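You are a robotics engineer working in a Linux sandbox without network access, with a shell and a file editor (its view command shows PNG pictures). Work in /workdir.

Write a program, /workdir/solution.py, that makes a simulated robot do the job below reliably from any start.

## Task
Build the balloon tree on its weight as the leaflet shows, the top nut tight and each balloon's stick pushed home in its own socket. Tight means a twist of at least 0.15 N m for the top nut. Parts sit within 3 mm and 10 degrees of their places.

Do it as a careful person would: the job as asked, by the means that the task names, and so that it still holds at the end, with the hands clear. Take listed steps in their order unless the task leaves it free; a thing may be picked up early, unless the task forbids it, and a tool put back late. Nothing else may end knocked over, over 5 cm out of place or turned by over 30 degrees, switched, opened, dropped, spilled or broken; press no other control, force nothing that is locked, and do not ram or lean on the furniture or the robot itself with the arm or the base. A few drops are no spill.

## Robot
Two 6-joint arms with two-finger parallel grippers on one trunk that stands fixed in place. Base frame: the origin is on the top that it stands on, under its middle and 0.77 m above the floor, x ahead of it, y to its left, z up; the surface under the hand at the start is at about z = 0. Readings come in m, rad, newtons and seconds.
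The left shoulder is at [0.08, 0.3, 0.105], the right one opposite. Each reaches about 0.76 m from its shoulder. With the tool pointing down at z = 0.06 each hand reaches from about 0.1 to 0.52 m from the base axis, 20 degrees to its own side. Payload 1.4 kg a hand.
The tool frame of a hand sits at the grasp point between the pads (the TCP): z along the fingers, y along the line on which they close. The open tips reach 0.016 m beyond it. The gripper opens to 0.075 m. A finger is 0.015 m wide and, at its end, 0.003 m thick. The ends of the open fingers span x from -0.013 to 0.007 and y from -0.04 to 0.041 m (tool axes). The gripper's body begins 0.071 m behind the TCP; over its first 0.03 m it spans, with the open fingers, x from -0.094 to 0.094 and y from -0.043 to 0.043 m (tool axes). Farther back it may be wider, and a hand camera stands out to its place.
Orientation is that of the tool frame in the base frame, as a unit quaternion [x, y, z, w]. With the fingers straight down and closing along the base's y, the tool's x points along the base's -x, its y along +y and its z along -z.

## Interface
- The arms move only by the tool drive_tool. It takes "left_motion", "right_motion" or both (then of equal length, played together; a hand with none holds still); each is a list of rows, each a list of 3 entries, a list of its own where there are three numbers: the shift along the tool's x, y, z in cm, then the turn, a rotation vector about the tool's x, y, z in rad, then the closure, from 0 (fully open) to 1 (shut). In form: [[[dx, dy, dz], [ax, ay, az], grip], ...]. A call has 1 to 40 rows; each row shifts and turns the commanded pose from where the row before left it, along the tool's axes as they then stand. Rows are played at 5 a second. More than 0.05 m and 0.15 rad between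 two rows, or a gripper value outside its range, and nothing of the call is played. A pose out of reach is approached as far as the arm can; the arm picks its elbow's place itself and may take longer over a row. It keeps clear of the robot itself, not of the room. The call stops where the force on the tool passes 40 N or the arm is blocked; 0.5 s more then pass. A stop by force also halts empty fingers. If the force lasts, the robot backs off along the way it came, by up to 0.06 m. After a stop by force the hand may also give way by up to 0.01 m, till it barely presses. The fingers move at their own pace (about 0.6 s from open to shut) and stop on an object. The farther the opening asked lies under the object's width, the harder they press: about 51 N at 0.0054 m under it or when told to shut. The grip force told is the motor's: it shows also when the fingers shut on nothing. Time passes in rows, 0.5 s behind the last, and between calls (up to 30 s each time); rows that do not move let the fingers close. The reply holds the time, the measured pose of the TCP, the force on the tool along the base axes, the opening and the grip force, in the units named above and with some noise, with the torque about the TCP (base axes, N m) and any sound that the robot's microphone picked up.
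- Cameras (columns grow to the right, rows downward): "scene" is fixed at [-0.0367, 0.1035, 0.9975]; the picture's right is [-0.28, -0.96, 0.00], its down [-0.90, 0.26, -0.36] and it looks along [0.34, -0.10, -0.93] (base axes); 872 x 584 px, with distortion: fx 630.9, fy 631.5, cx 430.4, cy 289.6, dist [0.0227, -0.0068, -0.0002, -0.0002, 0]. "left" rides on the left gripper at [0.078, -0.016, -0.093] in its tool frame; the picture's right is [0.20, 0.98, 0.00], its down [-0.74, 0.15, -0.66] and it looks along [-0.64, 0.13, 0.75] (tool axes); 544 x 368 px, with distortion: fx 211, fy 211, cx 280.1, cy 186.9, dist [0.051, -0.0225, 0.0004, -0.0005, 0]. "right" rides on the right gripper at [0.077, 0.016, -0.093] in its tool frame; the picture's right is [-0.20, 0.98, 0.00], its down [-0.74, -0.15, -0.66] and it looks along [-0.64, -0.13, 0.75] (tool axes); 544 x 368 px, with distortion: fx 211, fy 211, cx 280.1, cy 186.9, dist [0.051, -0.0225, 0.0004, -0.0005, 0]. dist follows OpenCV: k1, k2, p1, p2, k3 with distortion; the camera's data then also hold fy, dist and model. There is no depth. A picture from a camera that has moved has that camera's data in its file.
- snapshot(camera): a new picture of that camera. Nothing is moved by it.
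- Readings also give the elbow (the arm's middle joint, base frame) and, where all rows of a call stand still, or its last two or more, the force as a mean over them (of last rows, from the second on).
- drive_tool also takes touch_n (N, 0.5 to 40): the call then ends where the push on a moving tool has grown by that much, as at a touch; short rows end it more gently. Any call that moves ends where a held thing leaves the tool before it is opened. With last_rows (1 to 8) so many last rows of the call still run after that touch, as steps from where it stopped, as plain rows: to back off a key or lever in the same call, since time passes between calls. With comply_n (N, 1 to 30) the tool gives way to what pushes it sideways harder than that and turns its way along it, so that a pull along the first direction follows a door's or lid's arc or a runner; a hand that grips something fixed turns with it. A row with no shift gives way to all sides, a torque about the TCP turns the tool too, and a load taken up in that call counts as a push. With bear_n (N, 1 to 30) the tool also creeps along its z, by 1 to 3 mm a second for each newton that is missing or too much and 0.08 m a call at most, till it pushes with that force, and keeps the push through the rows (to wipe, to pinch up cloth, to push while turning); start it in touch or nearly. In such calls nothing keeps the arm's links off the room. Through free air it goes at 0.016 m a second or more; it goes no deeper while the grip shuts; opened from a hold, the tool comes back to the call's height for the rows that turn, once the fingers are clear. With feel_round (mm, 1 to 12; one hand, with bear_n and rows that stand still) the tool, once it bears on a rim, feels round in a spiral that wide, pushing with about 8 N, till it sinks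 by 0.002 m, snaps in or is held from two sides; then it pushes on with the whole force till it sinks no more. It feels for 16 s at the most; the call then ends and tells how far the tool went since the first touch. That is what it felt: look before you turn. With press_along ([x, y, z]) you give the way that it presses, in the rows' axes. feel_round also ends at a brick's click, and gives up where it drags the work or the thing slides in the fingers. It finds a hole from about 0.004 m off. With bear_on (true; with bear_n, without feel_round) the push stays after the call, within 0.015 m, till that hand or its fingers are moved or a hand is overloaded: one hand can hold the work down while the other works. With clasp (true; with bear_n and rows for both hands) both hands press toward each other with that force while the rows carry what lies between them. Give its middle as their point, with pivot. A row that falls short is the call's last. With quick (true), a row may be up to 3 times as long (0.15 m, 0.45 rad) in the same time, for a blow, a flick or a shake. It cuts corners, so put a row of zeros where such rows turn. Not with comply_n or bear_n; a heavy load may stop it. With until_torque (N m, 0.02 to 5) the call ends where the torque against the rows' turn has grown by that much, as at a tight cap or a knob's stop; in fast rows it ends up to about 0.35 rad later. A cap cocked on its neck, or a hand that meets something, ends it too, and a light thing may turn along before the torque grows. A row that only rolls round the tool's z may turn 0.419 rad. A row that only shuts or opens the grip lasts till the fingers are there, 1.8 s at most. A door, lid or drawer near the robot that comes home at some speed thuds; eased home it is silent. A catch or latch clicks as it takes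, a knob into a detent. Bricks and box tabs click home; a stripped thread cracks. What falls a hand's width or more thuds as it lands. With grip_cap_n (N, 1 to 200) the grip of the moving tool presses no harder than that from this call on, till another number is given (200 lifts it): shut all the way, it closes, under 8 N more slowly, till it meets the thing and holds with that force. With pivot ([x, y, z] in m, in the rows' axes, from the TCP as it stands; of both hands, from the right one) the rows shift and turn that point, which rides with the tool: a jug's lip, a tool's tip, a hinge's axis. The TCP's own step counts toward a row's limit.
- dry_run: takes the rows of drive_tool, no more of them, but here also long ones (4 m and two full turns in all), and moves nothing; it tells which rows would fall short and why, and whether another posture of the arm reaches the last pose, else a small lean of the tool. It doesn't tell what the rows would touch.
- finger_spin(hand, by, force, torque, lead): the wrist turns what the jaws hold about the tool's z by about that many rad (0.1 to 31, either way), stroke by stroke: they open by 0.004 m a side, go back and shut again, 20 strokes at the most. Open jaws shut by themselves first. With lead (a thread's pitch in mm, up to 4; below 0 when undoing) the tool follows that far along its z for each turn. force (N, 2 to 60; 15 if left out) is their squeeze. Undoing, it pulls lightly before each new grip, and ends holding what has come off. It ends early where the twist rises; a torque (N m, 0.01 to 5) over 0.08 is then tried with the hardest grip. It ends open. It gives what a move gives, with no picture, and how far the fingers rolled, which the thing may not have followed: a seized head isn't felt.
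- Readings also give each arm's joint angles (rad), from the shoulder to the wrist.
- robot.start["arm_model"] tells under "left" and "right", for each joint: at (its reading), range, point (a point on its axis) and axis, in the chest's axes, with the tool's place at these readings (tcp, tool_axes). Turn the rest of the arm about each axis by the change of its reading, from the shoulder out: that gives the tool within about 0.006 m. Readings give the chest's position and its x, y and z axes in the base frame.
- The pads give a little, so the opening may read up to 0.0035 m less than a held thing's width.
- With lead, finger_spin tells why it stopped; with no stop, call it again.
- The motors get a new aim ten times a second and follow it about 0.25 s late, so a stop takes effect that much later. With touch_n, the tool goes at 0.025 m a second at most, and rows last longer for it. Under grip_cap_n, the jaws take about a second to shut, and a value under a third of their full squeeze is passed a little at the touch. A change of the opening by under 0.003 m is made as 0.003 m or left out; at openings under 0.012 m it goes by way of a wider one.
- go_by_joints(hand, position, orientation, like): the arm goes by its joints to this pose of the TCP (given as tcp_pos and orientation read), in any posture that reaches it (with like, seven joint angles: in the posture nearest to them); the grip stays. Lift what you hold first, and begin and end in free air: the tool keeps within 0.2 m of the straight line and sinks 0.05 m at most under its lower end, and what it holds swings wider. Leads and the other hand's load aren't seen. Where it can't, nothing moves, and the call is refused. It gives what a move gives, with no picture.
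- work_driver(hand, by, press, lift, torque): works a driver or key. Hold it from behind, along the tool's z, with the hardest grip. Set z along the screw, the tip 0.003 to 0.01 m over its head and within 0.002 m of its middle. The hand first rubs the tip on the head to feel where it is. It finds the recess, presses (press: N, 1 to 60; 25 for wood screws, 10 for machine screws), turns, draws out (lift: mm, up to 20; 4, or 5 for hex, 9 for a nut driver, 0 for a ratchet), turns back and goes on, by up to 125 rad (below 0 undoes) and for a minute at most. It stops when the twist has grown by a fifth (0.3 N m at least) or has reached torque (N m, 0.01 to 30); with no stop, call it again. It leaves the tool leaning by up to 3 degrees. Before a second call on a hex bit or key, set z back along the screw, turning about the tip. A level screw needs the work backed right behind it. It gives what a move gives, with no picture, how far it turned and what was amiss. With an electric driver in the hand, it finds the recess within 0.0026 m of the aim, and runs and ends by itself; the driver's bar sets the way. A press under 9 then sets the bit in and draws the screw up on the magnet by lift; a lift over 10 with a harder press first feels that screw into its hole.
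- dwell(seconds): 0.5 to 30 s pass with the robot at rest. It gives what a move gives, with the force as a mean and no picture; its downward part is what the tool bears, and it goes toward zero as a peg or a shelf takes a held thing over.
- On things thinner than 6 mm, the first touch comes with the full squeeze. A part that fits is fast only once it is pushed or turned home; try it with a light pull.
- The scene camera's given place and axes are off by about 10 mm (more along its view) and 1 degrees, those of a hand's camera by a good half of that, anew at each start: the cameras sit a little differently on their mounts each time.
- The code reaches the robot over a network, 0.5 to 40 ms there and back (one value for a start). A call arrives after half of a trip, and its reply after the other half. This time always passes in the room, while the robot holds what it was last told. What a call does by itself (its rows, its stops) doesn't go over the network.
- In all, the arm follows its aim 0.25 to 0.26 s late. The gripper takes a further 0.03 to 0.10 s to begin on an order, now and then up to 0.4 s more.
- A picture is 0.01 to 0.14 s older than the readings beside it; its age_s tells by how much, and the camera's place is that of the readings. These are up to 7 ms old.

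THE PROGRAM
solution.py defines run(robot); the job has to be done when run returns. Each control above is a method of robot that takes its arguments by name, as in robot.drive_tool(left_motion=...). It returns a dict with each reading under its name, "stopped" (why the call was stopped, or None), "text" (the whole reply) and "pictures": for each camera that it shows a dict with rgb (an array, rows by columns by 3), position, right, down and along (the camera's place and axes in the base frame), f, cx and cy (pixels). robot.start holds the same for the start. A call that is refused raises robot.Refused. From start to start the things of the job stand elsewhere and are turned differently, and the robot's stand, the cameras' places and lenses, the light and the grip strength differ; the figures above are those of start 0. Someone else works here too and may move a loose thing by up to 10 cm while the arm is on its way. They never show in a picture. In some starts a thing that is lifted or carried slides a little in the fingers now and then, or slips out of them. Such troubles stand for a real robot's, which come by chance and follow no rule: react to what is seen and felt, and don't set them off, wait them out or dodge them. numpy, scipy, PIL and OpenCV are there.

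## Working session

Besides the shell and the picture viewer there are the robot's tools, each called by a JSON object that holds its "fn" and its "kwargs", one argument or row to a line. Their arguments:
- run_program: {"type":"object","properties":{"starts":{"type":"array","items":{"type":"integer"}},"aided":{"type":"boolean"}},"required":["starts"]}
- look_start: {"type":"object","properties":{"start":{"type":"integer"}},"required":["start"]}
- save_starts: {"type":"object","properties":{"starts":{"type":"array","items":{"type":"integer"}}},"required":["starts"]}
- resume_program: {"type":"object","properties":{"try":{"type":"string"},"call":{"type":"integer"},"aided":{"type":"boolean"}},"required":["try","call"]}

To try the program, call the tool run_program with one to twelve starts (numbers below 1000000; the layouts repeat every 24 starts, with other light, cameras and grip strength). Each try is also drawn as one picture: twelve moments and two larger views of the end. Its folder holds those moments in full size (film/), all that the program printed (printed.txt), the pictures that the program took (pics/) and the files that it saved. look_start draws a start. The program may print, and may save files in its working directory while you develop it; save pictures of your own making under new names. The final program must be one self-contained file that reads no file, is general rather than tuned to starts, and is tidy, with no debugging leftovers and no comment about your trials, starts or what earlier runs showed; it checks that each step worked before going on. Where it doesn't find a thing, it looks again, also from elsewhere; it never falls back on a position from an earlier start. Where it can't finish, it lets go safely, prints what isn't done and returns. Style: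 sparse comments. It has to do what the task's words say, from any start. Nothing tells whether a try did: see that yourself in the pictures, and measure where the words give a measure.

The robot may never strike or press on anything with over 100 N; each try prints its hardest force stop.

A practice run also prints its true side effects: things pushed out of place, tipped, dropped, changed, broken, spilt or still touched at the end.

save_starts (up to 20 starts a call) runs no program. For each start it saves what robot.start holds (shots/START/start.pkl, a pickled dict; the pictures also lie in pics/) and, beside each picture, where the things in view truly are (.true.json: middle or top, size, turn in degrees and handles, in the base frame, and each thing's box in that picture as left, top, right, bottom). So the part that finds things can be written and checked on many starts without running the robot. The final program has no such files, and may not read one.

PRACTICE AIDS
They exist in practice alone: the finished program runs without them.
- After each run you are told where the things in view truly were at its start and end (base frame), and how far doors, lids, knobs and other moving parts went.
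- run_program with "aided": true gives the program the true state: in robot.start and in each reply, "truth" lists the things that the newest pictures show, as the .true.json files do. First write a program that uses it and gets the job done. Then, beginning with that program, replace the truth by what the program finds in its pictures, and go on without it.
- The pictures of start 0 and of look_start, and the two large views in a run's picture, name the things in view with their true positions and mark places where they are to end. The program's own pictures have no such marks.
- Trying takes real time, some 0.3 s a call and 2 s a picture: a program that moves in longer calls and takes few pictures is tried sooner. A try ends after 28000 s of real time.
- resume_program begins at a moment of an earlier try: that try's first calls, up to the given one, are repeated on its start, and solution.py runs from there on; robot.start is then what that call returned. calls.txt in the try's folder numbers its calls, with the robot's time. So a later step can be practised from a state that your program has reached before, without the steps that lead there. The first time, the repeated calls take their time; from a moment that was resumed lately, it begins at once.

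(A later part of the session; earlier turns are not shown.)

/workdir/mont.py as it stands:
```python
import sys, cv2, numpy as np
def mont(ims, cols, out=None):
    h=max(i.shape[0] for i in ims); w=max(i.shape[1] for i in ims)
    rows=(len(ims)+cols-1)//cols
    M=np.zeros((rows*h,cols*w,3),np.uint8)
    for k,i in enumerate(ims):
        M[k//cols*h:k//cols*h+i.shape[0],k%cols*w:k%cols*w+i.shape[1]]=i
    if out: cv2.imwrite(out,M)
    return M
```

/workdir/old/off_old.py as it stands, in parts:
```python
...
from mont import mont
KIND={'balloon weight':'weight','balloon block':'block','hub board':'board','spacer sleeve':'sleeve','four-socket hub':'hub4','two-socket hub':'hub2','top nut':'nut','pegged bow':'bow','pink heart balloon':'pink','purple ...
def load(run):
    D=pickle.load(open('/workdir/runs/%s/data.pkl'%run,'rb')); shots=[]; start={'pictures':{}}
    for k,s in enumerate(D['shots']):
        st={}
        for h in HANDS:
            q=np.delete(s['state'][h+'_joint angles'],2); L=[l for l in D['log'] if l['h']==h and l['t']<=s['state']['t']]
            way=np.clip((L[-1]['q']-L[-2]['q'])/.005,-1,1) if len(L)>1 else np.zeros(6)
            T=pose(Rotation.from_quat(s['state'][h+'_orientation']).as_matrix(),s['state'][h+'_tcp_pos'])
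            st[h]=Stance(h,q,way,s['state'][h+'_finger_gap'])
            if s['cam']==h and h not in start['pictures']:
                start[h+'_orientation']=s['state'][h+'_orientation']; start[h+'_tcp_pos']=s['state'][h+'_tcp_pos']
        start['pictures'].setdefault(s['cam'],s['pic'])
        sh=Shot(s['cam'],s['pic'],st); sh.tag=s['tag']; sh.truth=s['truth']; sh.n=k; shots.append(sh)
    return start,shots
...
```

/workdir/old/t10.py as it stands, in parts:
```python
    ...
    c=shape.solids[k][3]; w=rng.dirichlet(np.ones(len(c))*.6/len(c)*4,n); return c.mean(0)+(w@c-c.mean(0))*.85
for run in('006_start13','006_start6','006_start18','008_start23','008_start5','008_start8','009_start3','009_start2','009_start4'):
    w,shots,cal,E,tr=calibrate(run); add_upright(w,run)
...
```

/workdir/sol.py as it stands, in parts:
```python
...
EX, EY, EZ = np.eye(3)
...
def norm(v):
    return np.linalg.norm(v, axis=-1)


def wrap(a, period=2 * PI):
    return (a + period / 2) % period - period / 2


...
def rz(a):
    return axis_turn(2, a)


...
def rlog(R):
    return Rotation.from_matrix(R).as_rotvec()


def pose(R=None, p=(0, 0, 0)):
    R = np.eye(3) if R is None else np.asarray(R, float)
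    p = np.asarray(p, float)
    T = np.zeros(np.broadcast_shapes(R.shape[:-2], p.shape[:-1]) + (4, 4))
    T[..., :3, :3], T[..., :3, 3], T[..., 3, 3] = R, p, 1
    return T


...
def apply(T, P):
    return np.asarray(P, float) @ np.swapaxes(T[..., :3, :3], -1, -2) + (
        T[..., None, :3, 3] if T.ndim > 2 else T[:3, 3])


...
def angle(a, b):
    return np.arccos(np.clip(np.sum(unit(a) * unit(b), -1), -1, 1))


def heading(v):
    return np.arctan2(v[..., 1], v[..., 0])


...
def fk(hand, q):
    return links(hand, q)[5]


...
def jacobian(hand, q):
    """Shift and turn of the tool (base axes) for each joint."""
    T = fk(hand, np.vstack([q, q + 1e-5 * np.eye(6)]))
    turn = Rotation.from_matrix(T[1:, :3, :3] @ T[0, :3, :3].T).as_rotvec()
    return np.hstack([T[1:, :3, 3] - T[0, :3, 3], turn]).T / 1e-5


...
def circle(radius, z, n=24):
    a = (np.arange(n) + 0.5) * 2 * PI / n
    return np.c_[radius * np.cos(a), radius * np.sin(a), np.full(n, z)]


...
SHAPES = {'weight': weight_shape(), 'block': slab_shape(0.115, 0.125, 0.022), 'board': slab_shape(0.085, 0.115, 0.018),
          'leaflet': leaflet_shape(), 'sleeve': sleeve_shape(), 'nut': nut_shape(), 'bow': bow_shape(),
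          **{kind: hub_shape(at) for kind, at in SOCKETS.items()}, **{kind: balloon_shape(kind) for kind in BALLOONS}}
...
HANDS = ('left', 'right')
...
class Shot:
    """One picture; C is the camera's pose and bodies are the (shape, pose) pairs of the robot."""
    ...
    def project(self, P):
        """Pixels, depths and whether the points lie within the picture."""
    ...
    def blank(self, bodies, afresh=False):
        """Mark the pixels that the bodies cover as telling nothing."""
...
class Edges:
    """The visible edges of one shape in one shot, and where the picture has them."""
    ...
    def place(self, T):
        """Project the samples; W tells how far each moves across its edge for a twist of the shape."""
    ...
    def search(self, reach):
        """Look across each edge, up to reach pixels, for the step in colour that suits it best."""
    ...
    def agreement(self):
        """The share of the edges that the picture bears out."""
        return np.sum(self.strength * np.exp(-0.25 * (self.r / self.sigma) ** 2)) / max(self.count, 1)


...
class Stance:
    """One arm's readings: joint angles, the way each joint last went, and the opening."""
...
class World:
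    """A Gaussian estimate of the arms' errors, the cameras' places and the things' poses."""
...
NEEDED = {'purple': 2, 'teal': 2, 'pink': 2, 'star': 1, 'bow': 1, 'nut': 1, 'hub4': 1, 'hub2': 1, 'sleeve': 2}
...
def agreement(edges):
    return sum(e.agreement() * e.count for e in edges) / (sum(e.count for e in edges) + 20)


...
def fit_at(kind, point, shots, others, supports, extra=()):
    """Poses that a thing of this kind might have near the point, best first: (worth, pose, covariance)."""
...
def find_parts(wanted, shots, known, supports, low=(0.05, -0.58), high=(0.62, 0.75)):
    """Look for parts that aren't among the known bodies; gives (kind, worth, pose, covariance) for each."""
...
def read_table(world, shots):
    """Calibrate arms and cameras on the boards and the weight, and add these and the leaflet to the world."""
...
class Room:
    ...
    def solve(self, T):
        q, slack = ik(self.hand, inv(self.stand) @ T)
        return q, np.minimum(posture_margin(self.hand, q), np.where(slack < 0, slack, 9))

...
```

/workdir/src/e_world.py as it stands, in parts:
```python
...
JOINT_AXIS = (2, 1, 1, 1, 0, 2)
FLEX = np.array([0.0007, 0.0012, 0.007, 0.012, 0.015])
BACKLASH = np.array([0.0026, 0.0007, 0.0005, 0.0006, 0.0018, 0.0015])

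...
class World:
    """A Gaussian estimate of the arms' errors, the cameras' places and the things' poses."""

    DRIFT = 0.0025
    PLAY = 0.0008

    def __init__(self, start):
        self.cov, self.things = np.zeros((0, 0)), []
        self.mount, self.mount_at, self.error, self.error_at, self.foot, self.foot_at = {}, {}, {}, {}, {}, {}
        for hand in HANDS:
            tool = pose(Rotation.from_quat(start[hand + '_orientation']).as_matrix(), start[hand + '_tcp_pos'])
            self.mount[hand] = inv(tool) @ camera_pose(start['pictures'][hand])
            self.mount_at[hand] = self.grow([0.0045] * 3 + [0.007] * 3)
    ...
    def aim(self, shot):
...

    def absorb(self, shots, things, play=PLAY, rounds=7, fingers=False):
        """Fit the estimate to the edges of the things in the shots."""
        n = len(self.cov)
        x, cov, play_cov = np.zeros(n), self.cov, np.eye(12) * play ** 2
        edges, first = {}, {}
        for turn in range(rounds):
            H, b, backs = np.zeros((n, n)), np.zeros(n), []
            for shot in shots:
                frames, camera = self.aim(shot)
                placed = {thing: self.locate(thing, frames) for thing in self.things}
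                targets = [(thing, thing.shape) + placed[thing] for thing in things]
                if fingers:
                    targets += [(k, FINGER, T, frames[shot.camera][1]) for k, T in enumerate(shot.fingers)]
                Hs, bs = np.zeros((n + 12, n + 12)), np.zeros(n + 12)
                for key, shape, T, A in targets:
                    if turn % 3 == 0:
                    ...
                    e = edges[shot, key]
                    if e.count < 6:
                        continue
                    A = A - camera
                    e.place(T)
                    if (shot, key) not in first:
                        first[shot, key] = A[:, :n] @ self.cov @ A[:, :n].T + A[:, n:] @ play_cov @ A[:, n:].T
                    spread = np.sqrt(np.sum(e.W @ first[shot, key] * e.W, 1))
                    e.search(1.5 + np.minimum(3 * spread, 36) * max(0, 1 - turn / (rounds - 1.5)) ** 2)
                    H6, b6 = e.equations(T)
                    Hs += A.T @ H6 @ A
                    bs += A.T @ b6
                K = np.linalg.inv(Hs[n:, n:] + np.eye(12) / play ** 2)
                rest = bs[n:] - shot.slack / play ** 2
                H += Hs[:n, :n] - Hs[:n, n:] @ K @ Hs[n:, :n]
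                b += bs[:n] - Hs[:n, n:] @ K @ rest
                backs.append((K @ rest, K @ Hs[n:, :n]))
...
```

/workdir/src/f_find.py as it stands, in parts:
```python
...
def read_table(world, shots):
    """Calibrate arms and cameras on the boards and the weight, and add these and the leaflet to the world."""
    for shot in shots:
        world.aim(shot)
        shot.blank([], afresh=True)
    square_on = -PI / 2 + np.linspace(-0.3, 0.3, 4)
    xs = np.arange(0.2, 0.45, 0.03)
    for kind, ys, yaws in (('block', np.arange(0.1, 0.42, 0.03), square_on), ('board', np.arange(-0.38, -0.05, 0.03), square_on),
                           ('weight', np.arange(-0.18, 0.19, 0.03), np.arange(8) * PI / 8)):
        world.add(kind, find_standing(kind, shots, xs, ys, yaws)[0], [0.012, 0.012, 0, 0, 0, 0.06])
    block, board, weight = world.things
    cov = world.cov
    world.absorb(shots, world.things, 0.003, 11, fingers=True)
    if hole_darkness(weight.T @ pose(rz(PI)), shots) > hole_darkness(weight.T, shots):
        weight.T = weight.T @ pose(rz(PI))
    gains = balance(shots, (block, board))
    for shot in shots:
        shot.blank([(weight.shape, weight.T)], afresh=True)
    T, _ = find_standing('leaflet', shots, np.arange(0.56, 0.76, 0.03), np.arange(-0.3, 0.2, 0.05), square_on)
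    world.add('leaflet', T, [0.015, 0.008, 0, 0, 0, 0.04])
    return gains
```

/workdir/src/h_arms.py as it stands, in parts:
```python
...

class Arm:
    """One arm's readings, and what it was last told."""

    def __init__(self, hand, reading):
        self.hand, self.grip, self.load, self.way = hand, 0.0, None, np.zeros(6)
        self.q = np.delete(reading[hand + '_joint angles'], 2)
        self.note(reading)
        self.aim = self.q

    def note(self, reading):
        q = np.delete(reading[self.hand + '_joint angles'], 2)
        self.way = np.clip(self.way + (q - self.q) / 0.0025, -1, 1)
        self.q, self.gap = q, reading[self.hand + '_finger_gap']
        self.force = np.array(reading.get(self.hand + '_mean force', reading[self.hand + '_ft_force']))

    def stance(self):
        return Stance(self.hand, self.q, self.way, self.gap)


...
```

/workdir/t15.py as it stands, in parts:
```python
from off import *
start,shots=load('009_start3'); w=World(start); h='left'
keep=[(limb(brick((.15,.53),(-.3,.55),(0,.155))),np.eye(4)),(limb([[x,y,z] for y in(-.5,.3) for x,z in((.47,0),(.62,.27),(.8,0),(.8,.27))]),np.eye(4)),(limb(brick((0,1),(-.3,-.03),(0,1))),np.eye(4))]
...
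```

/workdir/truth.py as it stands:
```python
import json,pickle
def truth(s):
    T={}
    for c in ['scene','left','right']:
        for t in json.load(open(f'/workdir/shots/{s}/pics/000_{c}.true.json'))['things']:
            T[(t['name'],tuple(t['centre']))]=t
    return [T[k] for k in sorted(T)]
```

```bash
cd /workdir
python - <<'E'
s=open('src/h_arms.py').read()
s=s.replace('''class Arm:
''','''def read_joints(hand, reading):
    """The joint angles, made finer by the reading of the tool's pose."""
    q = np.delete(reading[hand + '_joint angles'], 2)
    T = fk(hand, q)
    R = Rotation.from_quat(reading[hand + '_orientation']).as_matrix()
    weight = np.repeat([7.0, 1.0], 3)
    J = jacobian(hand, q) * weight[:, None]
    miss = np.r_[reading[hand + '_tcp_pos'] - T[:3, 3], rlog(R @ T[:3, :3].T)] * weight
    return q + np.linalg.solve(J.T @ J + np.eye(6), J.T @ miss)


class Arm:
''').replace("self.q = np.delete(reading[hand + '_joint angles'], 2)","self.q = read_joints(hand, reading)").replace("q = np.delete(reading[self.hand + '_joint angles'], 2)","q = read_joints(self.hand, reading)")
open('src/h_arms.py','w').write(s)
E
cat > off.py <<'E'
import dev,pickle,json,sys,glob,os; from sol import *
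from mont import mont
from truth import truth
KIND={'balloon weight':'weight','balloon block':'block','hub board':'board','spacer sleeve':'sleeve','four-socket hub':'hub4','two-socket hub':'hub2','top nut':'nut','pegged bow':'bow','pink heart balloon':'pink','purple heart balloon':'purple','teal round balloon':'teal','gold star balloon':'star'}
def load(run,fine=True):
    D=pickle.load(open('/workdir/runs/%s/data.pkl'%run,'rb')); shots=[]
    reps=[D['start']]+[l['rep'] for l in D['log']]
    for k,(c,p,st) in enumerate(D['shots']):
        if fine and run<'011':
            for h in HANDS:
                rep=min(reps,key=lambda r:sum(norm(np.delete(r[x+'_joint angles'],2)-D['shots'][k][2][x].q) for x in HANDS if x==h))
                st={**st,h:Stance(h,read_joints(h,rep),st[h].way,st[h].gap)}
        s=Shot(c,p,st); s.n=k; shots.append(s)
    return D['start'],shots
def draw(shot,es,zoom=1,box=None,flip=True):
    im=shot.rgb[...,::-1].copy(); o=np.zeros(2)
    if box is not None:
        c,hw=box; o=np.array(c)-hw; im=cv2.warpAffine(im,np.array([[zoom,0,-o[0]*zoom],[0,zoom,-o[1]*zoom]],float),(int(2*hw*zoom),)*2,flags=cv2.INTER_CUBIC)
    elif zoom!=1: im=cv2.warpAffine(im,np.array([[zoom,0,0],[0,zoom,0]],float),tuple((shot.size*zoom).astype(int)),flags=cv2.INTER_CUBIC)
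    for e in es:
        ok=e.strength*np.exp(-.25*(e.r/e.sigma)**2)
        for u,g in zip(e.uv,ok):
            cv2.circle(im,tuple(((u-o)*zoom*16).astype(int)),12,(0,255,0) if g>.4 else (0,0,255),-1,cv2.LINE_AA,4)
    if flip and shot.camera!='scene': im=im[::-1,::-1].copy()
    cv2.putText(im,str(getattr(shot,'n','')),(2,12),0,.45,(0,255,255))
    return im
def zoomed(s,es,P,half,out=300):
    uv,d,_=s.project(np.array([P])); hw=half*s.f[0]/d[0]
    return draw(s,es,out/2/hw,(uv[0],hw))[:out-1,:out-1]
def edges_of(s,shape,T,others=()):
    e=Edges(s,shape,T,s.bodies+list(others))
    if e.count<3: return []
    e.place(T); e.search(np.full(e.count,1.5)); return [e]
def gauge(w,s):
    tr=[t for t in truth(s) if t['name'] in KIND]; A=np.array([t.T[:2,3] for t in w.things[:3]]); B=np.array([[t for t in tr if KIND[t['name']]==x.kind][0]['centre'][:2] for x in w.things[:3]])
    a,b=A-A.mean(0),B-B.mean(0); th=np.arctan2(np.sum(a[:,0]*b[:,1]-a[:,1]*b[:,0]),np.sum(a*b)); G=pose(None,np.r_[B.mean(0),0])@pose(rz(th))@pose(None,-np.r_[A.mean(0),0])
    return G,tr,'gauge %.1f° res %.1f wyaw %.0f |'%(np.degrees(th),1e3*norm(apply(G,np.c_[A,[0]*3])[:,:2]-B).max(),wrap(np.degrees(heading(w.things[2].T[:3,0])+th)-[t for t in tr if 'weight' in t['name']][0]['yaw'],360))
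def report(w,found,s):
    G,tr,out=gauge(w,s)
    for kind,worth,T,cov in found:
        c=apply(G@T,SHAPES[kind].middle); t=min([t for t in tr if KIND[t['name']]==kind],key=lambda t:norm(c-t['centre']))
        out+=' %s %.2f %.0fmm %d/%d'%(kind,worth,1e3*norm(c-t['centre']),np.degrees(angle(T[:3,2],EZ)),t['tilt'])
    return out+(' MISSING' if len(found)<13 else '')
E
cat > t13.py <<'E'
from off import *
for run in sys.argv[1:]:
    start,shots=load(run); w=World(start)
    t0=time.time(); read_table(w,shots); t1=time.time()
    known=[(t.shape,t.T) for t in w.things]
    found=find_parts(NEEDED,shots,known,known[:2]); print(run,'%.0f+%.0fs'%(t1-t0,time.time()-t1),w.things[3].T[:2,3].round(3),report(w,found,int(run.split('start')[1])))
    print('   slack',np.std([s.slack[:6] if s.camera=='left' else s.slack[6:] for s in shots if s.camera!='scene'],0)*1e3)
E
python t13.py 010_start{0,1,2,3,6,7}
```

```text
010_start0 2+6s [ 0.612 -0.137] gauge -0.1° res 0.3 wyaw -0 | purple 1.45 2mm 2/2 purple 1.36 2mm 2/2 teal 1.51 2mm 83/83 teal 1.39 2mm 1/2 pink 0.95 457mm 81/3 pink 0.92 448mm 78/3 star 1.43 1mm 1/1 bow 1.37 1mm 130/129 nut 1.53 2mm 89/90 hub4 1.62 0mm 0/0 hub2 1.58 1mm 0/0 sleeve 1.10 0mm 179/0 sleeve 0.99 1mm 27/90
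   slack [1.193  0.9629 0.5242 0.9245 0.8891 0.8682]
010_start1 2+5s [ 0.645 -0.008] gauge -0.0° res 0.5 wyaw -0 | purple 1.59 3mm 83/83 purple 1.30 2mm 2/2 teal 1.46 2mm 1/2 teal 1.31 2mm 1/2 pink 1.37 2mm 1/1 pink 1.34 2mm 2/2 star 1.38 0mm 0/0 bow 1.04 1098mm 39/180 nut 1.48 1mm 90/90 hub4 1.59 1mm 0/0 hub2 1.60 1mm 4/4 sleeve 1.32 0mm 0/0 sleeve 1.19 0mm 179/0
   slack [0.9747 0.8433 0.695  0.92   0.8333 0.8472]
010_start2 2+5s [ 0.673 -0.054] gauge 0.0° res 0.2 wyaw 0 | purple 1.37 2mm 2/2 purple 1.28 2mm 1/2 teal 1.26 1mm 2/3 teal 1.25 2mm 2/2 pink 0.93 414mm 65/3 star 1.43 1mm 81/82 bow 0.98 1047mm 107/39 nut 1.34 0mm 90/90 hub4 1.60 0mm 0/0 hub2 1.55 1mm 0/0 sleeve 1.07 0mm 178/0 sleeve 0.93 1mm 2/0 MISSING
   slack [0.7594 0.5697 0.5291 0.9941 0.9358 0.6972]
010_start3 3+5s [ 0.615 -0.117] gauge 0.2° res 0.3 wyaw -0 | purple 1.27 5mm 2/3 purple 1.13 7mm 1/2 teal 1.17 2mm 1/2 teal 1.13 2mm 7/2 pink 0.92 393mm 73/2 pink 0.91 450mm 99/2 star 1.40 1mm 101/100 bow 1.18 3mm 54/0 nut 1.62 0mm 90/90 hub4 1.61 0mm 0/0 sleeve 1.20 1mm 179/0 sleeve 1.17 0mm 0/0 MISSING
   slack [2.5007 2.1272 1.3577 2.7923 2.4518 1.1997]
010_start6 2+5s [ 0.668 -0.076] gauge -0.0° res 0.5 wyaw -0 | purple 1.66 1mm 83/83 purple 1.40 2mm 1/2 teal 1.39 1mm 99/99 teal 1.22 3mm 2/2 pink 0.91 453mm 97/2 pink 0.91 463mm 80/2 star 1.37 1mm 80/81 bow 1.34 1mm 8/0 nut 1.19 0mm 0/0 hub4 1.56 1mm 0/0 hub2 1.55 1mm 5/4 sleeve 1.08 2mm 168/0 sleeve 1.04 0mm 1/0
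   slack [1.8317 1.3213 1.4407 1.7049 1.8517 3.0175]
010_start7 2+5s [ 0.644 -0.119] gauge 0.1° res 1.1 wyaw 1 | purple 1.42 3mm 1/2 purple 1.33 3mm 2/2 teal 1.70 1mm 98/99 teal 1.44 2mm 1/2 pink 0.93 467mm 100/2 pink 0.92 423mm 70/2 star 1.45 1mm 2/3 bow 1.21 1mm 41/0 nut 1.33 1mm 91/90 hub4 1.59 1mm 0/0 hub2 1.57 1mm 1/2 sleeve 1.20 2mm 94/90 sleeve 0.99 2mm 168/0
   slack [1.5305 1.8695 1.6299 2.2771 1.5386 0.8188]
```

```bash
cd /workdir; cat > t21.py <<'E'
from off import *
for run in sys.argv[1:]:
    start,shots=load(run); w=World(start); cov=w.cov.copy()
    read_table(w,shots)
    print(run,[np.round(w.error[h][:6]*1e3) for h in HANDS],[np.round(w.error[h][12:]*1e3,1) for h in HANDS])
    for s in shots:
        if s.camera=='scene': continue
        es=[e for t in w.things[:3] for e in edges_of(s,t.shape,t.T,[(o.shape,o.T) for o in w.things if o is not t])]
        print(s.n,s.camera[0],np.round((s.slack[:6] if s.camera=='left' else s.slack[6:])*1e3,1),s.stance[s.camera].way.round(1),'%.2f %d'%(agreement(es),sum(e.count for e in es)))
E
python t21.py 010_start3 010_start6
```

```text
010_start3 [array([ 16.,   6., -13.,  -9.,  36.,  35.]), array([-10.,   4.,  -9.,  23., -29., -73.])] [array([ 1. ,  1.2, 12.1, 10.7, 14.2,  2.5,  0.7,  0.5,  0.6,  2.2,  1.4]), array([ 0.7,  1.1,  8.3, 11.5, 13.6,  3. ,  0.7,  0.5,  0.6,  1.9,  1.5])]
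1 r [ 2.4  0.2 -0.3 -1.1 -0.4  0.6] [0. 0. 0. 0. 0. 0.] 0.59 78
2 l [ 0.1  0.8  0.1 -0.5  1.1  0. ] [0. 0. 0. 0. 0. 0.] 0.47 66
4 l [-2.   0.6  1.7  1.8  3.   0.7] [ 1.  1.  1.  1. -1.  1.] 0.63 429
5 l [ 1.3 -0.4  2.   1.8  2.4  0.5] [-1.  1. -1. -1. -1. -1.] 0.56 571
6 l [ 8.8 -2.2 -4.  -2.8 -9.8 -0.6] [ 1. -1. -1.  1.  1. -1.] 0.19 384
7 l [-0.5  0.3 -0.6 -1.4  1.6  0.5] [ 1.  1. -1. -1.  1.  1.] 0.50 96
8 l [-1.7  3.8  1.1 -3.3  0.2  1.5] [ 1. -1.  1.  1. -1. -1.] 0.56 586
9 l [-0.4 -1.  -1.8 -1.7  0.3  0.1] [-1.  1. -1. -1. -1. -1.] 0.34 19
10 l [-1.6 -5.9  0.3 10.3 -2.4 -2.8] [ 1. -1.  1.  1. -1. -1.] 0.29 304
11 l [-1.3  2.2  1.  -0.5  2.2 -0.3] [ 1.  1.  1.  1.  1. -1.] 0.50 188
12 l [-1.2  1.6  1.  -2.2  2.3 -0.2] [ 1. -1.  1. -1.  1.  1.] 0.56 392
13 l [-1.1  0.5 -1.  -1.7 -0.   1.3] [-1.  1. -1.  1. -1. -1.] 0.46 167
14 r [ 0.2  1.5 -1.2 -2.1  0.6 -0.2] [ 1.  1.  1.  1. -1.  1.] 0.73 472
15 r [-0.6 -0.1 -0.6  0.  -1.   0.2] [-1.  1. -1. -1. -1. -1.] 0.66 561
16 r [-1.3  0.1  1.2  0.  -0.6  0. ] [ 1. -1. -1.  1.  1. -1.] 0.66 429
17 r [ 1.  -0.6 -0.8 -0.7  0.5  0. ] [ 1.  1. -1. -1.  1.  1.] 0.64 94
18 r [ 0.9  0.4  0.4 -0.1 -0.7  1.2] [ 1. -1.  1.  1. -1. -1.] 0.68 568
19 r [-0.2  0.2  0.1 -0.1 -0.   0.3] [-1.  1. -1. -1. -1. -1.] 0.46 27
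20 r [-0.3 -0.4  0.6  0.3  0.7 -2.5] [ 1. -1.  1.  1. -1. -1.] 0.62 377
21 r [-3.   1.  -0.7  2.2 -2.   0.8] [ 1.  1.  1.  1.  1. -1.] 0.55 295
22 r [-0.6 -0.5  0.5  0.7  1.  -0.7] [ 1. -1.  1. -1.  1.  1.] 0.67 437
23 r [ 1.2 -1.7  0.6  1.2  1.4 -1.3] [-1.  1. -1.  1. -1. -1.] 0.55 177
010_start6 [array([ -3., -10.,  -5.,  -3., -18.,  57.]), array([ -9.,  16., -13.,  -4., -31., -16.])] [array([ 0.4,  1.1,  7.6, 16.7, 14.8,  4.6,  0.7,  0.5,  0.5,  1.7,  1.8]), array([ 0.7,  1.1,  7.1, 14.1, 14.2,  2.8,  0.7,  0.5,  0.6,  1.9,  1.9])]
1 r [ 1.2 -0.5 -0.8 -0.8 -1.3  0.6] [0. 0. 0. 0. 0. 0.] 0.56 44
2 l [ 0.1 -1.4 -2.4 -1.9 -2.8  2.3] [0. 0. 0. 0. 0. 0.] 0.46 55
4 l [-1.9 -0.5 -1.6  2.   0.2 -0.3] [ 1.  1.  1.  1. -1.  1.] 0.71 440
5 l [ 4.8 -3.2 -1.  -3.4  5.1 -9.2] [-1.  1. -1. -1. -1. -1.] 0.16 560
6 l [-1.4  0.3 -0.8 -0.6 -2.3  3.4] [ 1. -1. -1.  1.  1. -1.] 0.43 170
7 l [ 3.1  2.1 -0.1 -2.2  0.1 -3. ] [ 1.  1. -1. -1.  1.  1.] 0.54 109
8 l [-1.6  1.2  2.9  3.2 -1.6  4.3] [ 1. -1.  1.  1. -1. -1.] 0.61 551
9 l [-0.5 -0.8 -1.6 -1.9 -1.9  3.1] [-1.  1. -1. -1. -1. -1.] 0.37 25
10 l [-2.3 -0.3 -2.  -1.3 -2.9  5.3] [ 1. -1.  1.  1. -1. -1.] 0.51 270
11 l [-1.9  0.9 -0.2 -1.3  1.1  1.8] [ 1.  1. -1.  1.  1. -1.] 0.46 117
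12 l [-2.4  0.4  2.4  2.9  3.2 -1.6] [ 1. -1.  1. -1.  1.  1.] 0.66 307
13 l [ 3.8  1.   4.4  4.5  1.3 -5. ] [-1.  1. -1.  1. -1. -1.] 0.21 372
14 r [-0.8  0.5 -1.6 -1.6  1.4 -2. ] [ 1.  1.  1.  1. -1.  1.] 0.69 405
15 r [-0.6  1.5 -0.8 -1.7 -0.5 -1.1] [-1.  1. -1. -1. -1. -1.] 0.50 602
16 r [ 0.7 -1.1  0.5 -1.  -1.   2.5] [ 1. -1. -1.  1.  1. -1.] 0.59 324
17 r [ 0.7  0.  -0.8  0.4  0.9 -0.9] [ 1.  1. -1. -1.  1.  1.] 0.58 117
18 r [-0.1  0.  -0.9  0.4 -1.2  1.6] [ 1. -1.  1.  1. -1. -1.] 0.50 633
19 r [-0.2 -0.2 -0.4 -0.3  0.2 -0. ] [-1.  1. -1. -1. -1. -1.] 0.27 8
20 r [-0.8  0.8  0.6 -0.2 -0.4  1.3] [ 1. -1.  1.  1. -1. -1.] 0.47 330
21 r [-1.   0.3  0.5  1.4 -1.6  1.7] [ 1.  1.  1.  1.  1. -1.] 0.63 189
22 r [-0.  -0.3  3.1  3.7  1.1 -2.8] [ 1. -1.  1. -1.  1.  1.] 0.63 368
23 r [ 0.9 -0.7  0.5 -0.3  1.9 -1.3] [-1.  1. -1.  1. -1. -1.] 0.52 206
```

```bash
cd /workdir; python - <<'E'
s=open('src/e_world.py').read()
s=s.replace("def absorb(self, shots, things, play=PLAY, rounds=7, fingers=False):","def absorb(self, shots, things, play=PLAY, rounds=7, fingers=False, reach=36):")
s=s.replace("np.minimum(3 * spread, 36)","np.minimum(3 * spread, reach)")
s=s.replace("        edges, first = {}, {}\n","        edges, first = {}, {}\n        for shot in shots:\n            shot.slack = np.zeros(12)\n")
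open('src/e_world.py','w').write(s)
s=open('src/f_find.py').read()
s=s.replace("""    world.absorb(shots, world.things, 0.003, 11, fingers=True)
""","""    for reach, rounds in ((36, 11), (14, 7), (6, 6)):
        world.cov = cov
        world.absorb(shots, world.things, 0.001, rounds, True, reach)
""")
open('src/f_find.py','w').write(s)
E
cat > t21.py <<'E'
from off import *
for run in sys.argv[1:]:
    start,shots=load(run); w=World(start); cov=w.cov.copy(); t=time.time()
    read_table(w,shots); t=time.time()-t
    print(run,'%.0fs'%t,gauge(w,int(run.split('start')[1]))[2],[np.round(w.error[h][12:]*1e3,1).tolist() for h in HANDS])
    ag=[]
    for s in shots:
        es=[e for t in w.things[:3] for e in edges_of(s,t.shape,t.T,[(o.shape,o.T) for o in w.things if o is not t])]
        ag.append(int(100*agreement(es)))
    print('  ',ag,np.round(np.std([s.slack[:6] if s.camera=='left' else s.slack[6:] for s in shots if s.camera!='scene'],0)*1e3,2))
E
python t21.py 010_start{0,1,2,3,6,7}
```

```text
010_start0 4s gauge -0.1° res 0.3 wyaw -0 | [[0.8, 1.4, 5.3, 15.1, 11.0, 3.4, 0.6, 0.5, 0.5, 0.9, 1.2], [0.8, 1.2, 5.9, 13.0, 9.2, 3.1, 0.8, 0.5, 0.6, 1.9, 1.0]]
   [76, 48, 30, 76, 72, 62, 63, 59, 63, 26, 47, 47, 63, 62, 67, 59, 67, 62, 59, 21, 53, 44, 58, 58] [0.32 0.15 0.27 0.4  0.43 0.28]
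010_start1 4s gauge 0.2° res 0.4 wyaw -0 | [[0.7, 1.3, 3.5, 13.5, 18.1, 4.1, 0.5, 0.5, 0.8, 0.9, 2.2], [0.4, 1.3, 5.3, 15.3, 11.9, 3.4, 0.5, 0.4, 0.5, 1.8, 1.7]]
   [76, 63, 47, 75, 76, 62, 63, 62, 63, 27, 58, 57, 67, 56, 72, 69, 68, 54, 73, 28, 64, 70, 68, 65] [0.47 0.26 0.36 0.4  0.51 0.36]
010_start2 4s gauge -0.0° res 0.2 wyaw 0 | [[0.7, 1.4, 4.2, 18.2, 15.4, 4.0, 0.6, 0.5, 0.6, 1.3, 1.7], [0.1, 1.5, 2.5, 13.2, 12.4, 3.9, 0.5, 0.6, 0.8, 1.6, 1.7]]
   [76, 48, 48, 75, 64, 54, 45, 47, 54, 33, 32, 49, 51, 37, 65, 57, 55, 57, 62, 0, 54, 52, 62, 47] [0.42 0.18 0.29 0.4  0.55 0.2 ]
010_start3 4s gauge 0.2° res 0.2 wyaw -0 | [[0.8, 1.4, 8.3, 14.3, 23.7, 3.6, 0.6, 0.4, 0.6, 1.1, 1.4], [0.6, 0.9, 4.1, 10.9, 6.2, 3.2, 0.7, 0.5, 0.6, 1.9, 1.5]]
   [73, 57, 48, 73, 62, 55, 52, 48, 55, 31, 41, 50, 55, 45, 73, 65, 70, 59, 67, 45, 62, 67, 66, 55] [0.42 0.22 0.34 0.46 0.43 0.35]
010_start6 4s gauge -0.0° res 0.5 wyaw -0 | [[0.8, 1.4, 7.0, 14.5, 22.4, 4.0, 0.8, 0.5, 0.7, 2.8, 4.4], [0.2, 1.5, 3.5, 13.5, 4.3, 3.8, 0.6, 0.4, 1.0, 2.7, 3.9]]
   [79, 51, 45, 79, 72, 58, 44, 53, 61, 37, 50, 46, 65, 49, 68, 49, 58, 55, 50, 25, 47, 62, 62, 51] [0.45 0.19 0.42 0.49 0.66 0.49]
010_start7 4s gauge 0.1° res 0.6 wyaw 0 | [[0.9, 1.4, 5.2, 13.7, 11.9, 3.4, 0.5, 0.5, 0.7, 0.8, 1.4], [0.1, 1.5, 1.4, 10.8, 11.5, 3.8, 0.5, 0.6, 1.0, 1.7, 1.7]]
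   [73, 52, 47, 72, 77, 63, 66, 57, 69, 23, 52, 62, 63, 53, 68, 57, 62, 54, 58, 0, 52, 60, 65, 49] [0.56 0.25 0.41 0.65 0.62 0.28]
```

```bash
cd /workdir; python - <<'E'
s=open('src/e_world.py').read()
s=s.replace("FLEX = np.array([0.0007, 0.0012, 0.007, 0.012, 0.015])","FLEX = np.array([0.0006, 0.0014, 0.005, 0.014, 0.013])").replace("BACKLASH = np.array([0.0026, 0.0007, 0.0005, 0.0006, 0.0018, 0.0015])","BACKLASH = np.array([0.0036, 0.0006, 0.0005, 0.0007, 0.0017, 0.002])").replace("PLAY = 0.0008","PLAY = 0.0006")
open('src/e_world.py','w').write(s)
s=open('src/h_arms.py').read()
s=s.replace("(q - self.q) / 0.0025","(q - self.q) / np.maximum(BACKLASH, 0.002)")
open('src/h_arms.py','w').write(s)
E
cat >> off.py <<'E'
def load_old(run):
    D=pickle.load(open('/workdir/runs/%s/data.pkl'%run,'rb')); shots=[]; start={'pictures':{}}
    for k,s in enumerate(D['shots']):
        st={}
        for h in HANDS:
            L=[l for l in D['log'] if l['h']==h and l['t']<=s['state']['t']]
            way=np.clip((L[-1]['q']-L[-2]['q'])/.005,-1,1) if len(L)>1 else np.zeros(6)
            st[h]=Stance(h,read_joints(h,s['state']),way,s['state'][h+'_finger_gap'])
            if s['cam']==h and h not in start['pictures']:
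                start[h+'_orientation']=s['state'][h+'_orientation']; start[h+'_tcp_pos']=s['state'][h+'_tcp_pos']
        start['pictures'].setdefault(s['cam'],s['pic'])
        sh=Shot(s['cam'],s['pic'],st); sh.tag=s['tag']; sh.truth=s['truth']; sh.n=k; shots.append(sh)
    return start,shots
E
cat > t22.py <<'E'
from off import *
ims=[]
for run in ['009_start2','009_start3','009_start4']:
    start,shots=load_old(run); w=World(start)
    cal=[s for s in shots if s.tag in('cal','') and (s.camera!='scene' or s.n<2)]
    gains=read_table(w,cal); G,tr,txt=gauge(w,int(run[9:])); print(txt)
    c=apply(inv(G),[t for t in tr if t['name']=='pegged bow'][0]['centre'])
    close=[s for s in shots if s.tag=='pegged bow']
    for s in close: s.gain=gains[s.camera]; w.aim(s); s.blank([],True)
    known=[(t.shape,t.T) for t in w.things]
    fits=fit_at('bow',c,close,known,known[:2]); print(run,len(close),[(round(f[0],2),round(np.degrees(angle(f[1][:3,2],EZ)))) for f in fits],[t for t in tr if t['name']=='pegged bow'])
    for s in close[:5]: ims.append(zoomed(s,edges_of(s,SHAPES['bow'],fits[0][1]),c,.035,320))
    while len(ims)%5: ims.append(ims[-1]*0)
mont(ims,5,'v/a.png')
E
python t22.py
```

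```text
gauge 0.2° res 0.3 wyaw 0 |
009_start2 3 [(np.float64(1.11), 48), (np.float64(1.07), 79), (np.float64(1.05), 82), (np.float64(0.97), 98)] [{'name': 'pegged bow', 'centre': [0.229, -0.318, 0.016], 'size': [0.04, 0.038, 0.039], 'yaw': 63.0, 'tilt': 39, 'foot_top_z': [-0.014, 0.047]}]
gauge 1.2° res 1.3 wyaw -0 |
009_start3 3 [(np.float64(0.99), 96), (np.float64(0.93), 118), (np.float64(0.92), 145), (np.float64(0.91), 135)] [{'name': 'pegged bow', 'centre': [0.23, -0.263, 0.025], 'size': [0.04, 0.038, 0.039], 'yaw': -90.0, 'tilt': 0, 'foot_top_z': [0.005, 0.044]}]
gauge 0.5° res 0.2 wyaw 0 |
009_start4 3 [(np.float64(1.12), 68), (np.float64(1.01), 139), (np.float64(1.01), 132), (np.float64(1.01), 127)] [{'name': 'pegged bow', 'centre': [0.235, -0.217, 0.025], 'size': [0.04, 0.038, 0.039], 'yaw': -87.0, 'tilt': 0, 'foot_top_z': [0.005, 0.044]}]
```

View /workdir/v/a.png

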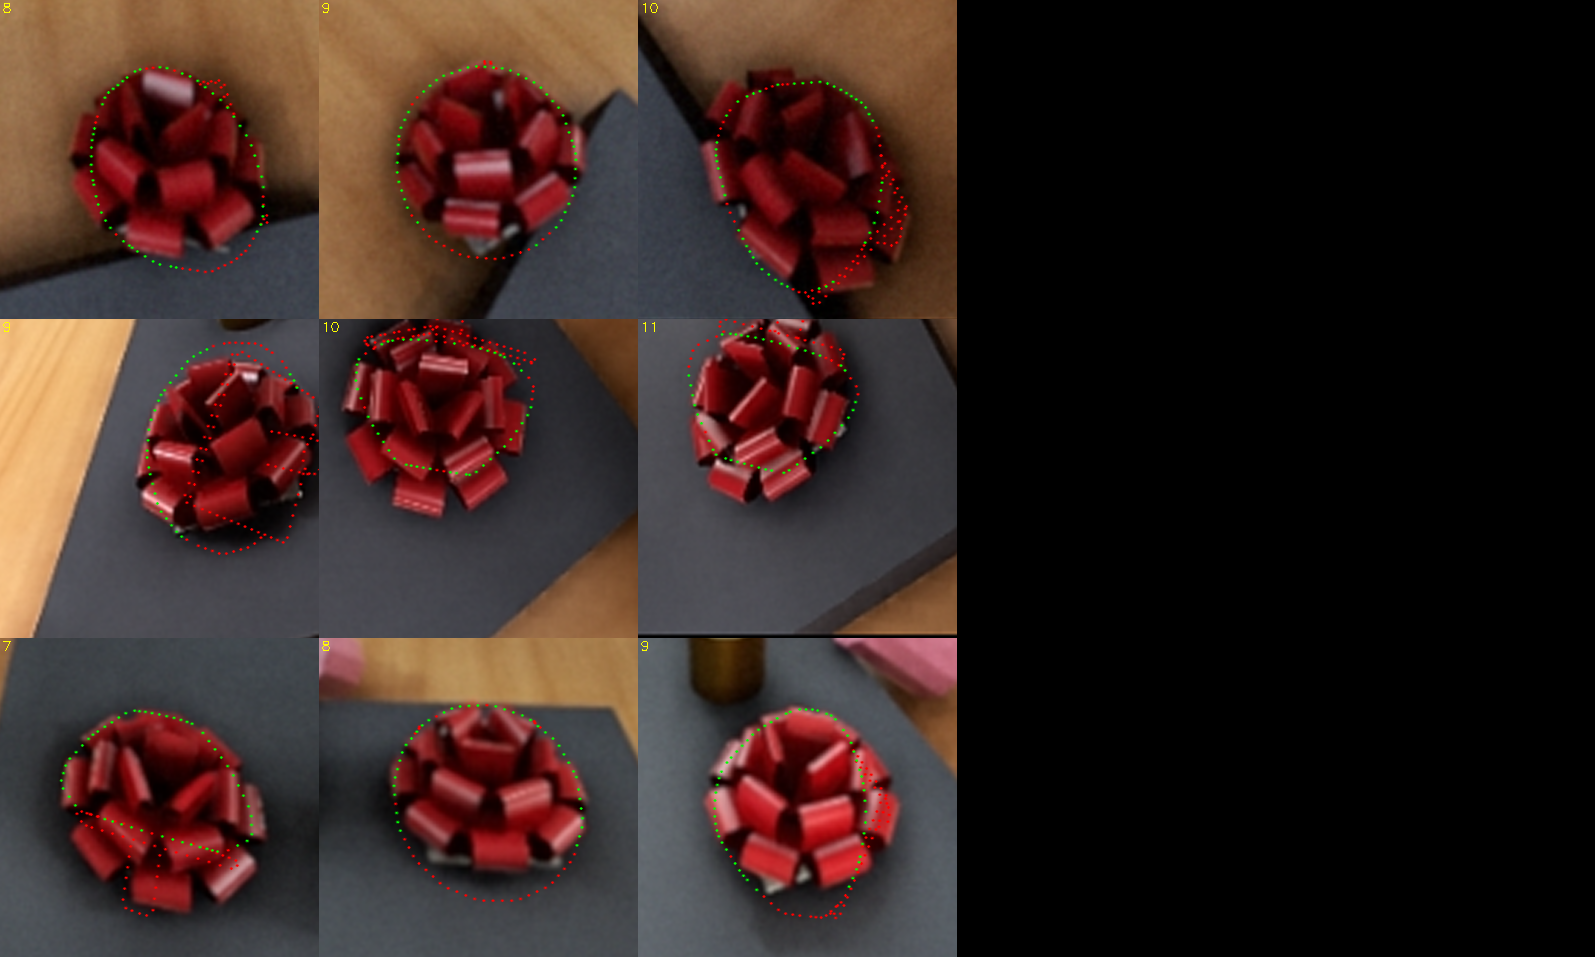

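```bash
cd /workdir; cat > t23.py <<'E'
from off import *
for s in range(24):
    T=[t for t in truth(s) if t['name'] in KIND]; f=lambda t:'(%d,%d,%d y%d t%d)'%(*np.round(np.array(t['centre'])*1e3),t['yaw'],t['tilt'])
    print(s,' '.join(KIND[t['name']][:4]+f(t) for t in T if KIND[t['name']] in('bow','nut','weight') or t['tilt']>8))
start,shots=load_old('005_start13')
ims=[cv2.resize(s.rgb[::-1,::-1,::-1][170:368,100:380],None,fx=4,fy=4,interpolation=cv2.INTER_CUBIC) for s in shots if s.camera=='right'][:4]
f=sorted(glob.glob('runs/005_start13/pics/*t.png')); print(f)
mont([cv2.resize(cv2.imread(f[3])[::-1,::-1][130:368,0:400],None,fx=4,fy=4,interpolation=cv2.INTER_CUBIC)],1,'v/a.png')
E
python t23.py
```

```text
0 weig(358,-4,64 y22 t0) bow(281,-364,18 y-58 t129) slee(426,-311,11 y-8 t90) teal(445,217,34 y135 t83) nut(320,-419,13 y-88 t90)
1 weig(243,37,64 y21 t0) bow(244,-319,20 y79 t180) purp(183,144,11 y110 t83) nut(299,-277,13 y-27 t90)
2 weig(252,28,64 y-9 t0) star(471,365,12 y-173 t82) bow(229,-318,16 y63 t39) nut(339,-327,13 y-107 t90)
3 weig(371,0,64 y-166 t0) star(449,351,21 y145 t100) bow(230,-263,25 y-90 t0) nut(257,-148,31 y-5 t90)
4 weig(329,49,64 y-13 t0) star(402,317,34 y-159 t82) bow(235,-217,25 y-87 t0) teal(169,330,21 y-45 t98) nut(284,-272,21 y-87 t128)
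5 weig(338,57,64 y14 t0) bow(245,-195,25 y-89 t0) purp(176,154,11 y2 t83) nut(238,-113,35 y-89 t0)
6 weig(283,-25,64 y71 t0) star(416,307,34 y-71 t81) bow(220,-327,20 y-142 t0) purp(161,118,12 y4 t83) teal(342,368,22 y167 t99) nut(222,-177,35 y-89 t0)
7 weig(265,6,64 y-119 t0) bow(220,-261,25 y-98 t0) slee(303,-353,11 y-11 t90) teal(376,373,22 y-157 t99) nut(357,-344,13 y-25 t90)
8 weig(247,6,64 y-15 t0) star(418,230,34 y17 t82) bow(229,-328,20 y-70 t0) teal(485,-100,12 y1 t83) nut(229,-247,31 y6 t90)
9 weig(278,-84,64 y-9 t0) star(410,213,34 y88 t81) bow(230,-313,25 y-90 t0) purp(137,57,11 y-22 t83) teal(185,354,12 y96 t83) teal(446,114,34 y76 t83) nut(325,-313,31 y-22 t90)
10 weig(267,-15,64 y-16 t0) bow(290,-327,20 y-113 t0) slee(354,-354,11 y-9 t90) nut(240,-191,31 y11 t90)
11 weig(297,-41,64 y10 t0) star(412,261,34 y177 t81) bow(261,-378,20 y120 t0) slee(372,-166,11 y-6 t90) nut(237,-230,35 y-90 t0)
12 weig(311,-32,64 y-1 t0) bow(233,-280,25 y-93 t0) purp(213,113,21 y-75 t98) teal(152,281,12 y-21 t83) nut(258,-213,31 y-67 t90)
13 weig(362,-1,64 y-37 t0) star(412,300,34 y77 t81) bow(230,-263,25 y-90 t0) slee(475,-264,12 y161 t180) teal(154,299,12 y23 t83) nut(295,-330,13 y-77 t90)
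14 weig(256,-21,64 y106 t0) bow(255,-328,20 y36 t0) teal(182,660,14 y11 t87) teal(425,-55,12 y-167 t83) nut(225,-181,35 y-90 t0)
15 weig(317,-20,64 y-1 t0) star(365,316,34 y53 t82) bow(240,-280,25 y-93 t0) purp(130,48,20 y-56 t97) nut(327,-341,13 y-109 t90)
16 weig(320,-19,64 y-179 t0) bow(229,-301,25 y-88 t0) purp(131,97,11 y-63 t83) nut(220,-219,35 y-88 t0)
17 weig(312,9,64 y-91 t0) bow(333,-323,17 y-6 t37) teal(492,-59,14 y6 t88) nut(285,-224,31 y86 t90) hub2(211,-339,14 y151 t90)
18 weig(300,14,64 y169 t0) bow(230,-263,25 y-90 t0) purp(169,139,21 y-22 t98) teal(517,-41,12 y31 t83) nut(290,-212,31 y90 t90)
19 weig(245,-50,64 y-78 t0) star(362,272,34 y73 t82) bow(224,-373,20 y64 t0) teal(386,-118,13 y29 t85) nut(229,-284,31 y86 t90)
20 weig(258,-3,64 y-36 t0) bow(242,-321,20 y-134 t0) teal(292,68,40 y121 t119) nut(256,-186,31 y-100 t90)
21 weig(306,58,64 y-51 t0) bow(230,-213,25 y-90 t0) nut(257,-301,13 y-63 t90)
22 weig(254,-32,64 y83 t0) bow(357,-317,16 y117 t39) purp(149,77,12 y-3 t83) nut(247,-173,31 y-161 t90)
23 weig(258,-26,64 y9 t0) bow(316,-401,18 y-53 t129) teal(165,172,34 y81 t83) nut(228,-383,13 y-130 t90)
['runs/005_start13/pics/000_left.png', 'runs/005_start13/pics/000_right.png', 'runs/005_start13/pics/041_right.png', 'runs/005_start13/pics/043_right.png', 'runs/005_start13/pics/046_right.png', 'runs/005_start13/pics/048_right.png', 'runs/005_start13/pics/050_right.png', 'runs/005_start13/pics/053_right.png', 'runs/005_start13/pics/055_right.png', 'runs/005_start13/pics/057_right.png']
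```

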